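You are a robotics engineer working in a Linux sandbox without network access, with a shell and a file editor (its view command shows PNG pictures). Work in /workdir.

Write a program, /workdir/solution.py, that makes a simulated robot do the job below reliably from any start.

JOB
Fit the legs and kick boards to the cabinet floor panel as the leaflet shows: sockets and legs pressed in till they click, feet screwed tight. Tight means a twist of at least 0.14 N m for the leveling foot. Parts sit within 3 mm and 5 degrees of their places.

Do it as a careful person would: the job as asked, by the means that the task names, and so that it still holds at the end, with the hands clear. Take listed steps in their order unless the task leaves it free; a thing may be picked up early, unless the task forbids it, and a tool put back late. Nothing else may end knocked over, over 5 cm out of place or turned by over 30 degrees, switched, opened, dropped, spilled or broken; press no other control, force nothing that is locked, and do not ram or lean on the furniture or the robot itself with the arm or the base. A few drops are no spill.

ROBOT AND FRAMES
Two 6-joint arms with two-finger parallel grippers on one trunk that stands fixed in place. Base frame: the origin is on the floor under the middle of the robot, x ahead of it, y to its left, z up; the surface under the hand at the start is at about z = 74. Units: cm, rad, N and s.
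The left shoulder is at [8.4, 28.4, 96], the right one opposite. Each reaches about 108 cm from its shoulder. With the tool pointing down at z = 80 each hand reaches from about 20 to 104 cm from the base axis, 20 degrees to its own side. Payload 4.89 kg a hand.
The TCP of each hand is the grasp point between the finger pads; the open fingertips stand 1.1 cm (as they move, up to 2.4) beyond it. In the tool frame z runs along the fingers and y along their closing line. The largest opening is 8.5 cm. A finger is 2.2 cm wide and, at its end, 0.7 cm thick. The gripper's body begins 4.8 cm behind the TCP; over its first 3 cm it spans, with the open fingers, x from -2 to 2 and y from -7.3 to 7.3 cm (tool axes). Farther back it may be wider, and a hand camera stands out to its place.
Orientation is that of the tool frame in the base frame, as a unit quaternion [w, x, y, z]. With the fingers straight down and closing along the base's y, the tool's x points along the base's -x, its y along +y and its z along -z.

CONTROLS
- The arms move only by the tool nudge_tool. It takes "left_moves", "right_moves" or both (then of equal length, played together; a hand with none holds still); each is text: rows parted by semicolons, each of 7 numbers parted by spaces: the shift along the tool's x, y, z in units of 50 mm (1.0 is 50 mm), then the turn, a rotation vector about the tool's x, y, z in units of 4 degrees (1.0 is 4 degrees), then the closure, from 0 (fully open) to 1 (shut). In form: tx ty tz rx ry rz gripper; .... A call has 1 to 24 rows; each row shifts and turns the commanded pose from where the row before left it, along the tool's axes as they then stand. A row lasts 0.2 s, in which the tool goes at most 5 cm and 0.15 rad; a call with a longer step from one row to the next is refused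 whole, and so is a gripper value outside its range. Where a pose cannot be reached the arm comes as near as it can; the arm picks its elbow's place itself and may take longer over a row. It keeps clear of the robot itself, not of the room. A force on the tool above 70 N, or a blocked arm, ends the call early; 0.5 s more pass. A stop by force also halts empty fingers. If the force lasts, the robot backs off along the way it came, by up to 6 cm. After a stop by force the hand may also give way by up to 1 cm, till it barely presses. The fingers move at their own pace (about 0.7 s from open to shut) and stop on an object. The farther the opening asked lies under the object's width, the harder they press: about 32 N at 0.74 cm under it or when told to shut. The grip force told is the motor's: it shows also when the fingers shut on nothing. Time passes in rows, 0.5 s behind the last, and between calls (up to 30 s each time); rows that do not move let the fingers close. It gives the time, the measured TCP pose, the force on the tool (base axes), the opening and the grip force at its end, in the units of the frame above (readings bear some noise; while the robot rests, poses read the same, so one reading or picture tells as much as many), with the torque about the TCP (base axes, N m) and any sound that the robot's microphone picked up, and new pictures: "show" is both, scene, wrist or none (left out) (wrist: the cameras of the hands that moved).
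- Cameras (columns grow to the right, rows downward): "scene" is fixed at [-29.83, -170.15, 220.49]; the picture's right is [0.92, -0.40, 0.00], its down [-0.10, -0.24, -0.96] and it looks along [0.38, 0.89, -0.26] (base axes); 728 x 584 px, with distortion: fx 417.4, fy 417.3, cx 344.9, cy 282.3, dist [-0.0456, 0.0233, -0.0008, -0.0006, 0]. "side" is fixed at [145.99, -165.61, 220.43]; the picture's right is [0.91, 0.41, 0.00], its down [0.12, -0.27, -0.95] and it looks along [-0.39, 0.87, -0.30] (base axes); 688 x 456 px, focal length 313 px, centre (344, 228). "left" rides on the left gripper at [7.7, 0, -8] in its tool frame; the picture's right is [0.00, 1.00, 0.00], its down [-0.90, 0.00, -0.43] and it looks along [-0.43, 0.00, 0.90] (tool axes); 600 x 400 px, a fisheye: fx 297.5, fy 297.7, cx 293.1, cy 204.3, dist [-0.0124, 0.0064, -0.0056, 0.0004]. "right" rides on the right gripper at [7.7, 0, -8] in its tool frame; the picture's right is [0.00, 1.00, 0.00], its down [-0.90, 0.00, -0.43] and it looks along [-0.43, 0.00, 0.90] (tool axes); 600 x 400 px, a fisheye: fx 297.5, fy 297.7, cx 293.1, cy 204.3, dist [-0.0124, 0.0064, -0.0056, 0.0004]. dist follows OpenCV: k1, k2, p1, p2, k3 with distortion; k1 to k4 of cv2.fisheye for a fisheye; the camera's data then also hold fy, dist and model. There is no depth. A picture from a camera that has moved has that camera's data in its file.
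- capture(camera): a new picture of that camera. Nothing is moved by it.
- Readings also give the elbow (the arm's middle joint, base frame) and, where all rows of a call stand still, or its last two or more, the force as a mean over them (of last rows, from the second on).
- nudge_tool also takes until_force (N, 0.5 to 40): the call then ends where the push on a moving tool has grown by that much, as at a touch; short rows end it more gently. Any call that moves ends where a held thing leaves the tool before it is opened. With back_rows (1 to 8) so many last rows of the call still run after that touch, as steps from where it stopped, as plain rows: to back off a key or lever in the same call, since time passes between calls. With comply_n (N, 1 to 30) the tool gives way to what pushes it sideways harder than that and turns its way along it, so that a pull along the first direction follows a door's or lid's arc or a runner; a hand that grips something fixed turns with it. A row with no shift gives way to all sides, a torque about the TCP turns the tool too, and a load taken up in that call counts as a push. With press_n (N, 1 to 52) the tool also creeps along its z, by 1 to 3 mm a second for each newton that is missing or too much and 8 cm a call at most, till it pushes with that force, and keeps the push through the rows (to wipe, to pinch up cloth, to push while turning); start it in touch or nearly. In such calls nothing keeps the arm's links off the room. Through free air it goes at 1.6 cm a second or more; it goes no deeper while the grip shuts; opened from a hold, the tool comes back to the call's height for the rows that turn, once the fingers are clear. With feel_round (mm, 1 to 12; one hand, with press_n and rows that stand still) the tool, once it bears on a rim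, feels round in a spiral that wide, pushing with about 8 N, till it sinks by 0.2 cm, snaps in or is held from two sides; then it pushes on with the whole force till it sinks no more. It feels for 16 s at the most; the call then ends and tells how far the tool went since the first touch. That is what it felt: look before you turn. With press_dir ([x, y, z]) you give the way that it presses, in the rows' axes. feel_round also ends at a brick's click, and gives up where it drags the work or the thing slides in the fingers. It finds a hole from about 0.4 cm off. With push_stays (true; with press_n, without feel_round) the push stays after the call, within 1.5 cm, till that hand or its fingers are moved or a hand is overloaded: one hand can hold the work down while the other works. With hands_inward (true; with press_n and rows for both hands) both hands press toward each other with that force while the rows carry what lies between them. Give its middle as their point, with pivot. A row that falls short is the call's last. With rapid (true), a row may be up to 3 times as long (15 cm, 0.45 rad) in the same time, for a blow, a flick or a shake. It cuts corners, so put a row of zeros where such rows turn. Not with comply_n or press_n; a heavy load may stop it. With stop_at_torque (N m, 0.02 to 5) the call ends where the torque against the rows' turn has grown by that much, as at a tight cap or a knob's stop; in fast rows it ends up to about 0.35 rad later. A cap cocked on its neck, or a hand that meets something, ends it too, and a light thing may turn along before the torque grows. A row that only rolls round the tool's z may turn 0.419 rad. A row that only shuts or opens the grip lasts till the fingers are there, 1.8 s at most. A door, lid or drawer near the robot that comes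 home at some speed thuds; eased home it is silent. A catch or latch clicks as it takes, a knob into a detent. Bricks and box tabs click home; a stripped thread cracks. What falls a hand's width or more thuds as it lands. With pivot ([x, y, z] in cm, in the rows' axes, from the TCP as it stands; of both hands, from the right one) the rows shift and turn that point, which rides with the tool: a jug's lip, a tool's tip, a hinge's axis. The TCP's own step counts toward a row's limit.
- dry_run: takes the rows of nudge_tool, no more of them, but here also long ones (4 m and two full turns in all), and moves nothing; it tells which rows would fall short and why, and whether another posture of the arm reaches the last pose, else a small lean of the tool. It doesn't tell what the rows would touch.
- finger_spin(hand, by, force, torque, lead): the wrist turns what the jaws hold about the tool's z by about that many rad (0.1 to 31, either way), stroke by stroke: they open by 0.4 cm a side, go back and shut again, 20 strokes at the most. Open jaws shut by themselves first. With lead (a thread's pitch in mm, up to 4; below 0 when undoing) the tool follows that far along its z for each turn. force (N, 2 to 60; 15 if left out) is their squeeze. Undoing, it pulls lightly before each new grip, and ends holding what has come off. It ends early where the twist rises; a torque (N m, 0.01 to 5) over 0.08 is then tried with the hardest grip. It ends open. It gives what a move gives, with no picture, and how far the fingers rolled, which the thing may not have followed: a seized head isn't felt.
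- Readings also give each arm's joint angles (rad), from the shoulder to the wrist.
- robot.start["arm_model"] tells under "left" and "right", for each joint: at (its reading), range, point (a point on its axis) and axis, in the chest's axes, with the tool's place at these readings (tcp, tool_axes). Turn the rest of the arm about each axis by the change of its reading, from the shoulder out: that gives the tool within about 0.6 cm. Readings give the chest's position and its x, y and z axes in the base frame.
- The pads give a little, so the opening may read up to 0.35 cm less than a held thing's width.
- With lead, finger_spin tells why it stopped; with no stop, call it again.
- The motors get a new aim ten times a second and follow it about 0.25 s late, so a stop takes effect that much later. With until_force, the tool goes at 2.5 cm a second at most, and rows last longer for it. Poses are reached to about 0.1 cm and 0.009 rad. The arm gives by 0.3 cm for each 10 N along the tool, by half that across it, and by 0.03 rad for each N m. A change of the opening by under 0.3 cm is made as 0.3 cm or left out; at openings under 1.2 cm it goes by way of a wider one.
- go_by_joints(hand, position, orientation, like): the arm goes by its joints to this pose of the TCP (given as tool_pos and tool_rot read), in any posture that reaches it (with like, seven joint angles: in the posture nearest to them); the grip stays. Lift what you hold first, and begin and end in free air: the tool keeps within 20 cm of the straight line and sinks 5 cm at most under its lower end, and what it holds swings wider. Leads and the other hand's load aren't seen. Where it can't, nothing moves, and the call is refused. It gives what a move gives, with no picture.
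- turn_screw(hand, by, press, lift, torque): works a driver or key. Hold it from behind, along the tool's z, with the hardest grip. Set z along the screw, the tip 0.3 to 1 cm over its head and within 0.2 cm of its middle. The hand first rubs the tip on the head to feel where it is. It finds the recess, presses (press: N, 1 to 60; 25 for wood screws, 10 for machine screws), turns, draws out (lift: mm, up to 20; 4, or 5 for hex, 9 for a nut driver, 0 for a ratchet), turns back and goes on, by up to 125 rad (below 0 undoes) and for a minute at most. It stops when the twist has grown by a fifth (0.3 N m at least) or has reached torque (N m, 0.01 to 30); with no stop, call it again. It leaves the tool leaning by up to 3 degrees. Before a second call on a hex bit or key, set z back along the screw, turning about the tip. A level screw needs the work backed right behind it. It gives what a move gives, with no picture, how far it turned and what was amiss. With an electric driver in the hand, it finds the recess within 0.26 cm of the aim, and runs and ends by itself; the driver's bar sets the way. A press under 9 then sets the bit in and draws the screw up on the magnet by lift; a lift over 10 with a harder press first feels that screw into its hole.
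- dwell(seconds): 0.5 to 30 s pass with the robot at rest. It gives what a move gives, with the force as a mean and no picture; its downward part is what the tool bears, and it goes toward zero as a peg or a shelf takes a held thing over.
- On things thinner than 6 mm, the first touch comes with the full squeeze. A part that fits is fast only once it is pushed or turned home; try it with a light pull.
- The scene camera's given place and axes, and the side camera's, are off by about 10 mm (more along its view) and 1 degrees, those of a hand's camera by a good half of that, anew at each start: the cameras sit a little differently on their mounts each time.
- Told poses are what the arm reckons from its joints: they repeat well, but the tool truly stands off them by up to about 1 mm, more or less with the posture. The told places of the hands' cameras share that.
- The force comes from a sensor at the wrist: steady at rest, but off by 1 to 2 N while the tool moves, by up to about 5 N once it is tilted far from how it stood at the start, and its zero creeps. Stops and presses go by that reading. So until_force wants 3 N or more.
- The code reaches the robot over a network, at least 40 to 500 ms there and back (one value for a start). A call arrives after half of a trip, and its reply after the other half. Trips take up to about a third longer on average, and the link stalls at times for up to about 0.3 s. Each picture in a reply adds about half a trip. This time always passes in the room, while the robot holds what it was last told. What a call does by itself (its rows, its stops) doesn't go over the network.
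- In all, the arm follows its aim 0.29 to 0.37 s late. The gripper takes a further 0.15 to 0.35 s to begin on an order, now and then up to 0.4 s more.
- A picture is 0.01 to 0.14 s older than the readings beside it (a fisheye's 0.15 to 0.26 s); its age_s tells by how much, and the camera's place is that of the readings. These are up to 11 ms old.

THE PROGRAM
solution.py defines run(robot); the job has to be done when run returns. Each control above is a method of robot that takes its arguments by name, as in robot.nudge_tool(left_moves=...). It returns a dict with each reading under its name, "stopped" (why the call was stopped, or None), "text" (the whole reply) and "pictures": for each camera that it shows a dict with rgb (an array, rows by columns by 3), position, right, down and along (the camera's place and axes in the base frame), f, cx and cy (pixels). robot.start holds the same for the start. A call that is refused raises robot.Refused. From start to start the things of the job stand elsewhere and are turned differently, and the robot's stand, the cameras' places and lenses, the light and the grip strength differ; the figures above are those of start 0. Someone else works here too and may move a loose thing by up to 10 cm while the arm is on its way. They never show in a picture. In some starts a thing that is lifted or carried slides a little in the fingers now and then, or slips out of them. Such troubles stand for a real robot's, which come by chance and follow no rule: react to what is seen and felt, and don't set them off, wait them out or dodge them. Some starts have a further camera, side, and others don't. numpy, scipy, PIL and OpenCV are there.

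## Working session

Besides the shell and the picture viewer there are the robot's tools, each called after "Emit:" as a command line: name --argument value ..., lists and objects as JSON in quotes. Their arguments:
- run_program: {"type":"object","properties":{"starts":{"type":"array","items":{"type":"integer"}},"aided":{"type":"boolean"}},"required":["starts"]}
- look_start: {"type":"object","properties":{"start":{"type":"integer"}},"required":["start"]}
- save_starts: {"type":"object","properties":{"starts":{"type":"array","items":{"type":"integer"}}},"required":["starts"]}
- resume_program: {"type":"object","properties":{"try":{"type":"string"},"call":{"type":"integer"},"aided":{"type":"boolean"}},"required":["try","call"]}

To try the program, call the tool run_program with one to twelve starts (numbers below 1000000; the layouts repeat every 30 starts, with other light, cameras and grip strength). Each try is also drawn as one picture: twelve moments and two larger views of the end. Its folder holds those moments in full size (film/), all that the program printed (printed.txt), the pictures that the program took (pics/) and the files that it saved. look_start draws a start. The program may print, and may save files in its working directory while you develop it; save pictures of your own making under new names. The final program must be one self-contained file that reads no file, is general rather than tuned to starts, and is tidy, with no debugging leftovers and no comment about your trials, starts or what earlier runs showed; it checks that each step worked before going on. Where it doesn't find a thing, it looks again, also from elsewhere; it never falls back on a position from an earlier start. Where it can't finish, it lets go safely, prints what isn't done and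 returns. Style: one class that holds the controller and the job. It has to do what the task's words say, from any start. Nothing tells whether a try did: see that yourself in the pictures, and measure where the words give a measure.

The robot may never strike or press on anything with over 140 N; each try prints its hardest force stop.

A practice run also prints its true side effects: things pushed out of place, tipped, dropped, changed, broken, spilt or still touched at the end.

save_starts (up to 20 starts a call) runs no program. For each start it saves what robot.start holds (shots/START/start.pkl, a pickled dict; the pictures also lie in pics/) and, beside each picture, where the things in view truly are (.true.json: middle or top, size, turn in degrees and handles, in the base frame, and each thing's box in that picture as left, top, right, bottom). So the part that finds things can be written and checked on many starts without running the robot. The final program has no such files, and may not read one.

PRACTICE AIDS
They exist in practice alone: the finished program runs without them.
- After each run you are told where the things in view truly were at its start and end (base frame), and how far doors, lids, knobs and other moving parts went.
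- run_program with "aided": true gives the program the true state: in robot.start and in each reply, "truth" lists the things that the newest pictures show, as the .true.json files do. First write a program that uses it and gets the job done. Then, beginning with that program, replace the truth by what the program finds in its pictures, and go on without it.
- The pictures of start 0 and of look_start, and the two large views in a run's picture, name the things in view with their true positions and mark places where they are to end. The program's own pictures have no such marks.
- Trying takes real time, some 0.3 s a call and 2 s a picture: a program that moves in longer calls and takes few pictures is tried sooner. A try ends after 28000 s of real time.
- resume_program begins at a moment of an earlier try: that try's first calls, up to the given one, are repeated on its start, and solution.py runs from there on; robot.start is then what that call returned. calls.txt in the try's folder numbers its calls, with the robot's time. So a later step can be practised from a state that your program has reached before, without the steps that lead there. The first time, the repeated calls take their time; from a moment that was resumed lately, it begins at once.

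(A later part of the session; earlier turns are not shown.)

```bash
cd /workdir && cmp solution.py dev/keep/solution_033.py && echo same && python3 -c "import solution; print(solution.run)" && wc -l solution.py && grep -n -i -E "open\(|truth|pickle|imwrite|\.save|start [0-9]|TODO|debug|trial" solution.py | head -20; grep -n "^class \|^def " solution.py | head -80; ls runs | tail -5
```

```text
same
<function run at 0x7f4465852520>
1931 solution.py
24:def unit(v):
28:def frame(position=(0, 0, 0), rotation=np.eye(3)):
36:def shift(x, y, z):
40:def turn(axis, degrees):
46:def inverse(pose):
51:def place(pose, points):
56:def moved(pose, offset):
61:def varied(pose, change):
68:def difference(start, end):
74:def apart(a, b):
80:def between(start, end, step, angle=7.5):
87:def raised(pose, height):
91:def heading(vector):
95:def lean(vector):
109:def solve_arm(hand, tool):
140:def wrist_rotation(hand, angles):
148:def fingertip(gap):
153:def hand_balls(gap):
172:def box(x, y, z):
177:def rod(radius, z, bore=0, at=(0, 0)):
182:def posed(solids, pose):
186:def local(solid, points):
190:def clearance(solids, points):
205:def hidden(solids, points, eyes, shrink=0.03):
228:def edge_samples(solids, step):
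261:def in_sight(shape, eyes):
270:def thinned(points, cell):
292:def make_shape(name, solids, paint, spots, rests, step=0.3, marks=(), steady=2, **more):
320:def tipped(*degrees):
324:def board_shape(name, length, ring_places, ring_heights, tipping):
380:def project(view, points):
390:def pixel_index(view, pixels):
397:def make_view(picture, tool, gap, correction, wood):
433:def edge_distance(view, points, along):
442:def outline(view, shape, pose, others=()):
455:def match_edges(view, points, along, reach):
476:def refine(shape, pose, views, spread, others=(), reaches=(4, 3, 2, 1.5, 1.2, 1.2), axes=np.eye(3)):
502:def hunt(shape, pose, views, spread, others=(), axes=np.eye(3)):
527:def find_hole(view, point):
542:def calibrate(views, panel):
568:def colours(views, points):
575:def likely_wood(view, middle):
584:def view_weight(view, shape, centres, others):
594:def colour_fit(shape, poses, views, weights, spots=None):
611:def edge_fit(shape, poses, views, weights, count, slack):
627:def outline_fit(shape, pose, views, others=()):
639:def agreement(shape, pose, views, others=()):
645:def ground(fixtures, points):
655:def rated(shape, pose, views, others):
667:def unspun(shape, pose):
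674:def settle(shape, pose, views, fixtures, others):
689:def best_spread(poses, scores, count, cell, each):
700:def search(shape, views, area, fixtures=(), others=(), wanted=1, leaning=False):
746:def slid_sideways(thing, views):
755:def solids_of(things):
759:def distinct(found, counts, least, known):
771:def bore_evidence(pose, views, others):
794:def ball_room(solids, centres, radii):
807:def make_grips(shape, contacts, depths, makeshift=((), (), ())):
829:def both_ways(contacts):
833:def board_grips(board):
862:def load_balls(held):
868:def nearest_twin(shape, goal, pose):
884:def pressing(tool, force):
889:def leeway(hand, tools, gap, scene, load=NO_LOAD):
898:def posture_costs(hand, tools):
904:def handling_costs(hand, tools, width, opening, rise, scene):
920:def roll_costs(hand, before, after):
926:def least_costs(hand, shape, poses):
932:def plan_transfer(hand, now, thing, target, scene, margin, limit):
960:def resting_places(shape, fixtures, scene):
976:def plan_drag(hand, thing, scene, fixtures):
1005:def sweep(hand, start, end):
1019:def plan_route(hand, start, end, gap, scene, load):
1042:def plan_view(hand, target, distance, azimuth, slant, lowest, gap, scene, load):
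1083:def make_steps():
1098:def supplier(shape):
1103:class Assembler:
1930:def run(robot):
033_start1007
033_start1008
033_start1009
033_start1010
033_start1011
```

```bash
cd /workdir && ls runs/033* | head -30; for d in runs/033*/*/; do echo "== $d"; tail -n 4 "$d/printed.txt" 2>/dev/null; done | head -100
```

```text
runs/033_start1000:
calls.txt
film
film.png
pics
printed.txt
solution.py

runs/033_start1001:
calls.txt
film
film.png
pics
printed.txt
solution.py

runs/033_start1002:
calls.txt
film
film.png
pics
printed.txt
solution.py

runs/033_start1003:
calls.txt
film
film.png
pics
printed.txt
== runs/033_start1000/film/
== runs/033_start1000/pics/
== runs/033_start1001/film/
== runs/033_start1001/pics/
== runs/033_start1002/film/
== runs/033_start1002/pics/
== runs/033_start1003/film/
== runs/033_start1003/pics/
== runs/033_start1004/film/
== runs/033_start1004/pics/
== runs/033_start1005/film/
== runs/033_start1005/pics/
== runs/033_start1006/film/
== runs/033_start1006/pics/
== runs/033_start1007/film/
== runs/033_start1007/pics/
== runs/033_start1008/film/
== runs/033_start1008/pics/
== runs/033_start1009/film/
== runs/033_start1009/pics/
== runs/033_start1010/film/
== runs/033_start1010/pics/
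== runs/033_start1011/film/
== runs/033_start1011/pics/
```

```bash
cd /workdir && for d in runs/033_start10*; do echo "== $d"; cmp -s $d/solution.py solution.py || echo DIFFERENT; cat "$d/printed.txt" | head -20; done; grep -n "#" solution.py | head -60
```

```text
== runs/033_start1000
== runs/033_start1001
Trouble: the leg is not in the fingers.
== runs/033_start1002
== runs/033_start1003
== runs/033_start1004
== runs/033_start1005
== runs/033_start1006
== runs/033_start1007
Trouble: the leg is not in the fingers.
Trouble: no leg is found.
Trouble: no leg is found.
Trouble: no leg is found.
Trouble: no leg is found.
Trouble: no leg is found.
Trouble: no leg is found.
Trouble: no leg is found.
Not done: leg, front board, side board, connector, foot, foot, foot, foot
== runs/033_start1008
Trouble: the socket lies badly in the fingers.
Trouble: the connector does not enter its place.
== runs/033_start1009
Trouble: the connector lies badly in the fingers.
== runs/033_start1010
== runs/033_start1011
22:# ---------------------------------------------------------------------------------- poses
103:# ----------------------------------------------------------------------------------- arms
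170:# --------------------------------------------------------------------------------- solids
275:# ---------------------------------------------------------------------------------- parts
277:# The table's height, and how far ahead its near edge lies at the most.
280:# Ranges of log colour relative to the panel's wood: green, red less green, blue less green.
348:LEAFLET.solids.append(box((-12, 30), (-21, 21), (-7, -0.2)))  # its stand
372:# ------------------------------------------------------------------------------- pictures
376:# In glare, wood and green look alike: such pixels are given a hue between the two.
582:# --------------------------------------------------------------------------------- search
786:# --------------------------------------------------------------------------------- grasps
877:# ------------------------------------------------------------------------------- planning
1059:# ------------------------------------------------------------------------------------ job
1061:# Zones that the hands keep out of, from the panel's middle: other furniture stands beside the table.
1069:# Where to look, from the panel's middle (ahead, to the hand's side), and from where (yaw, slant).
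1074:# Offsets along and across the camera's view that are tried in turn when a part lands on a rim.
1078:# The foot's thread in cm a turn; the twists in N m that count as tight, and as the end of the thread.
1116:    # What is known of the room
1168:    # Moving the hand
1252:    # Looking
1477:    # Taking and leaving parts
1618:    # Fitting parts
1881:    # The whole job
```

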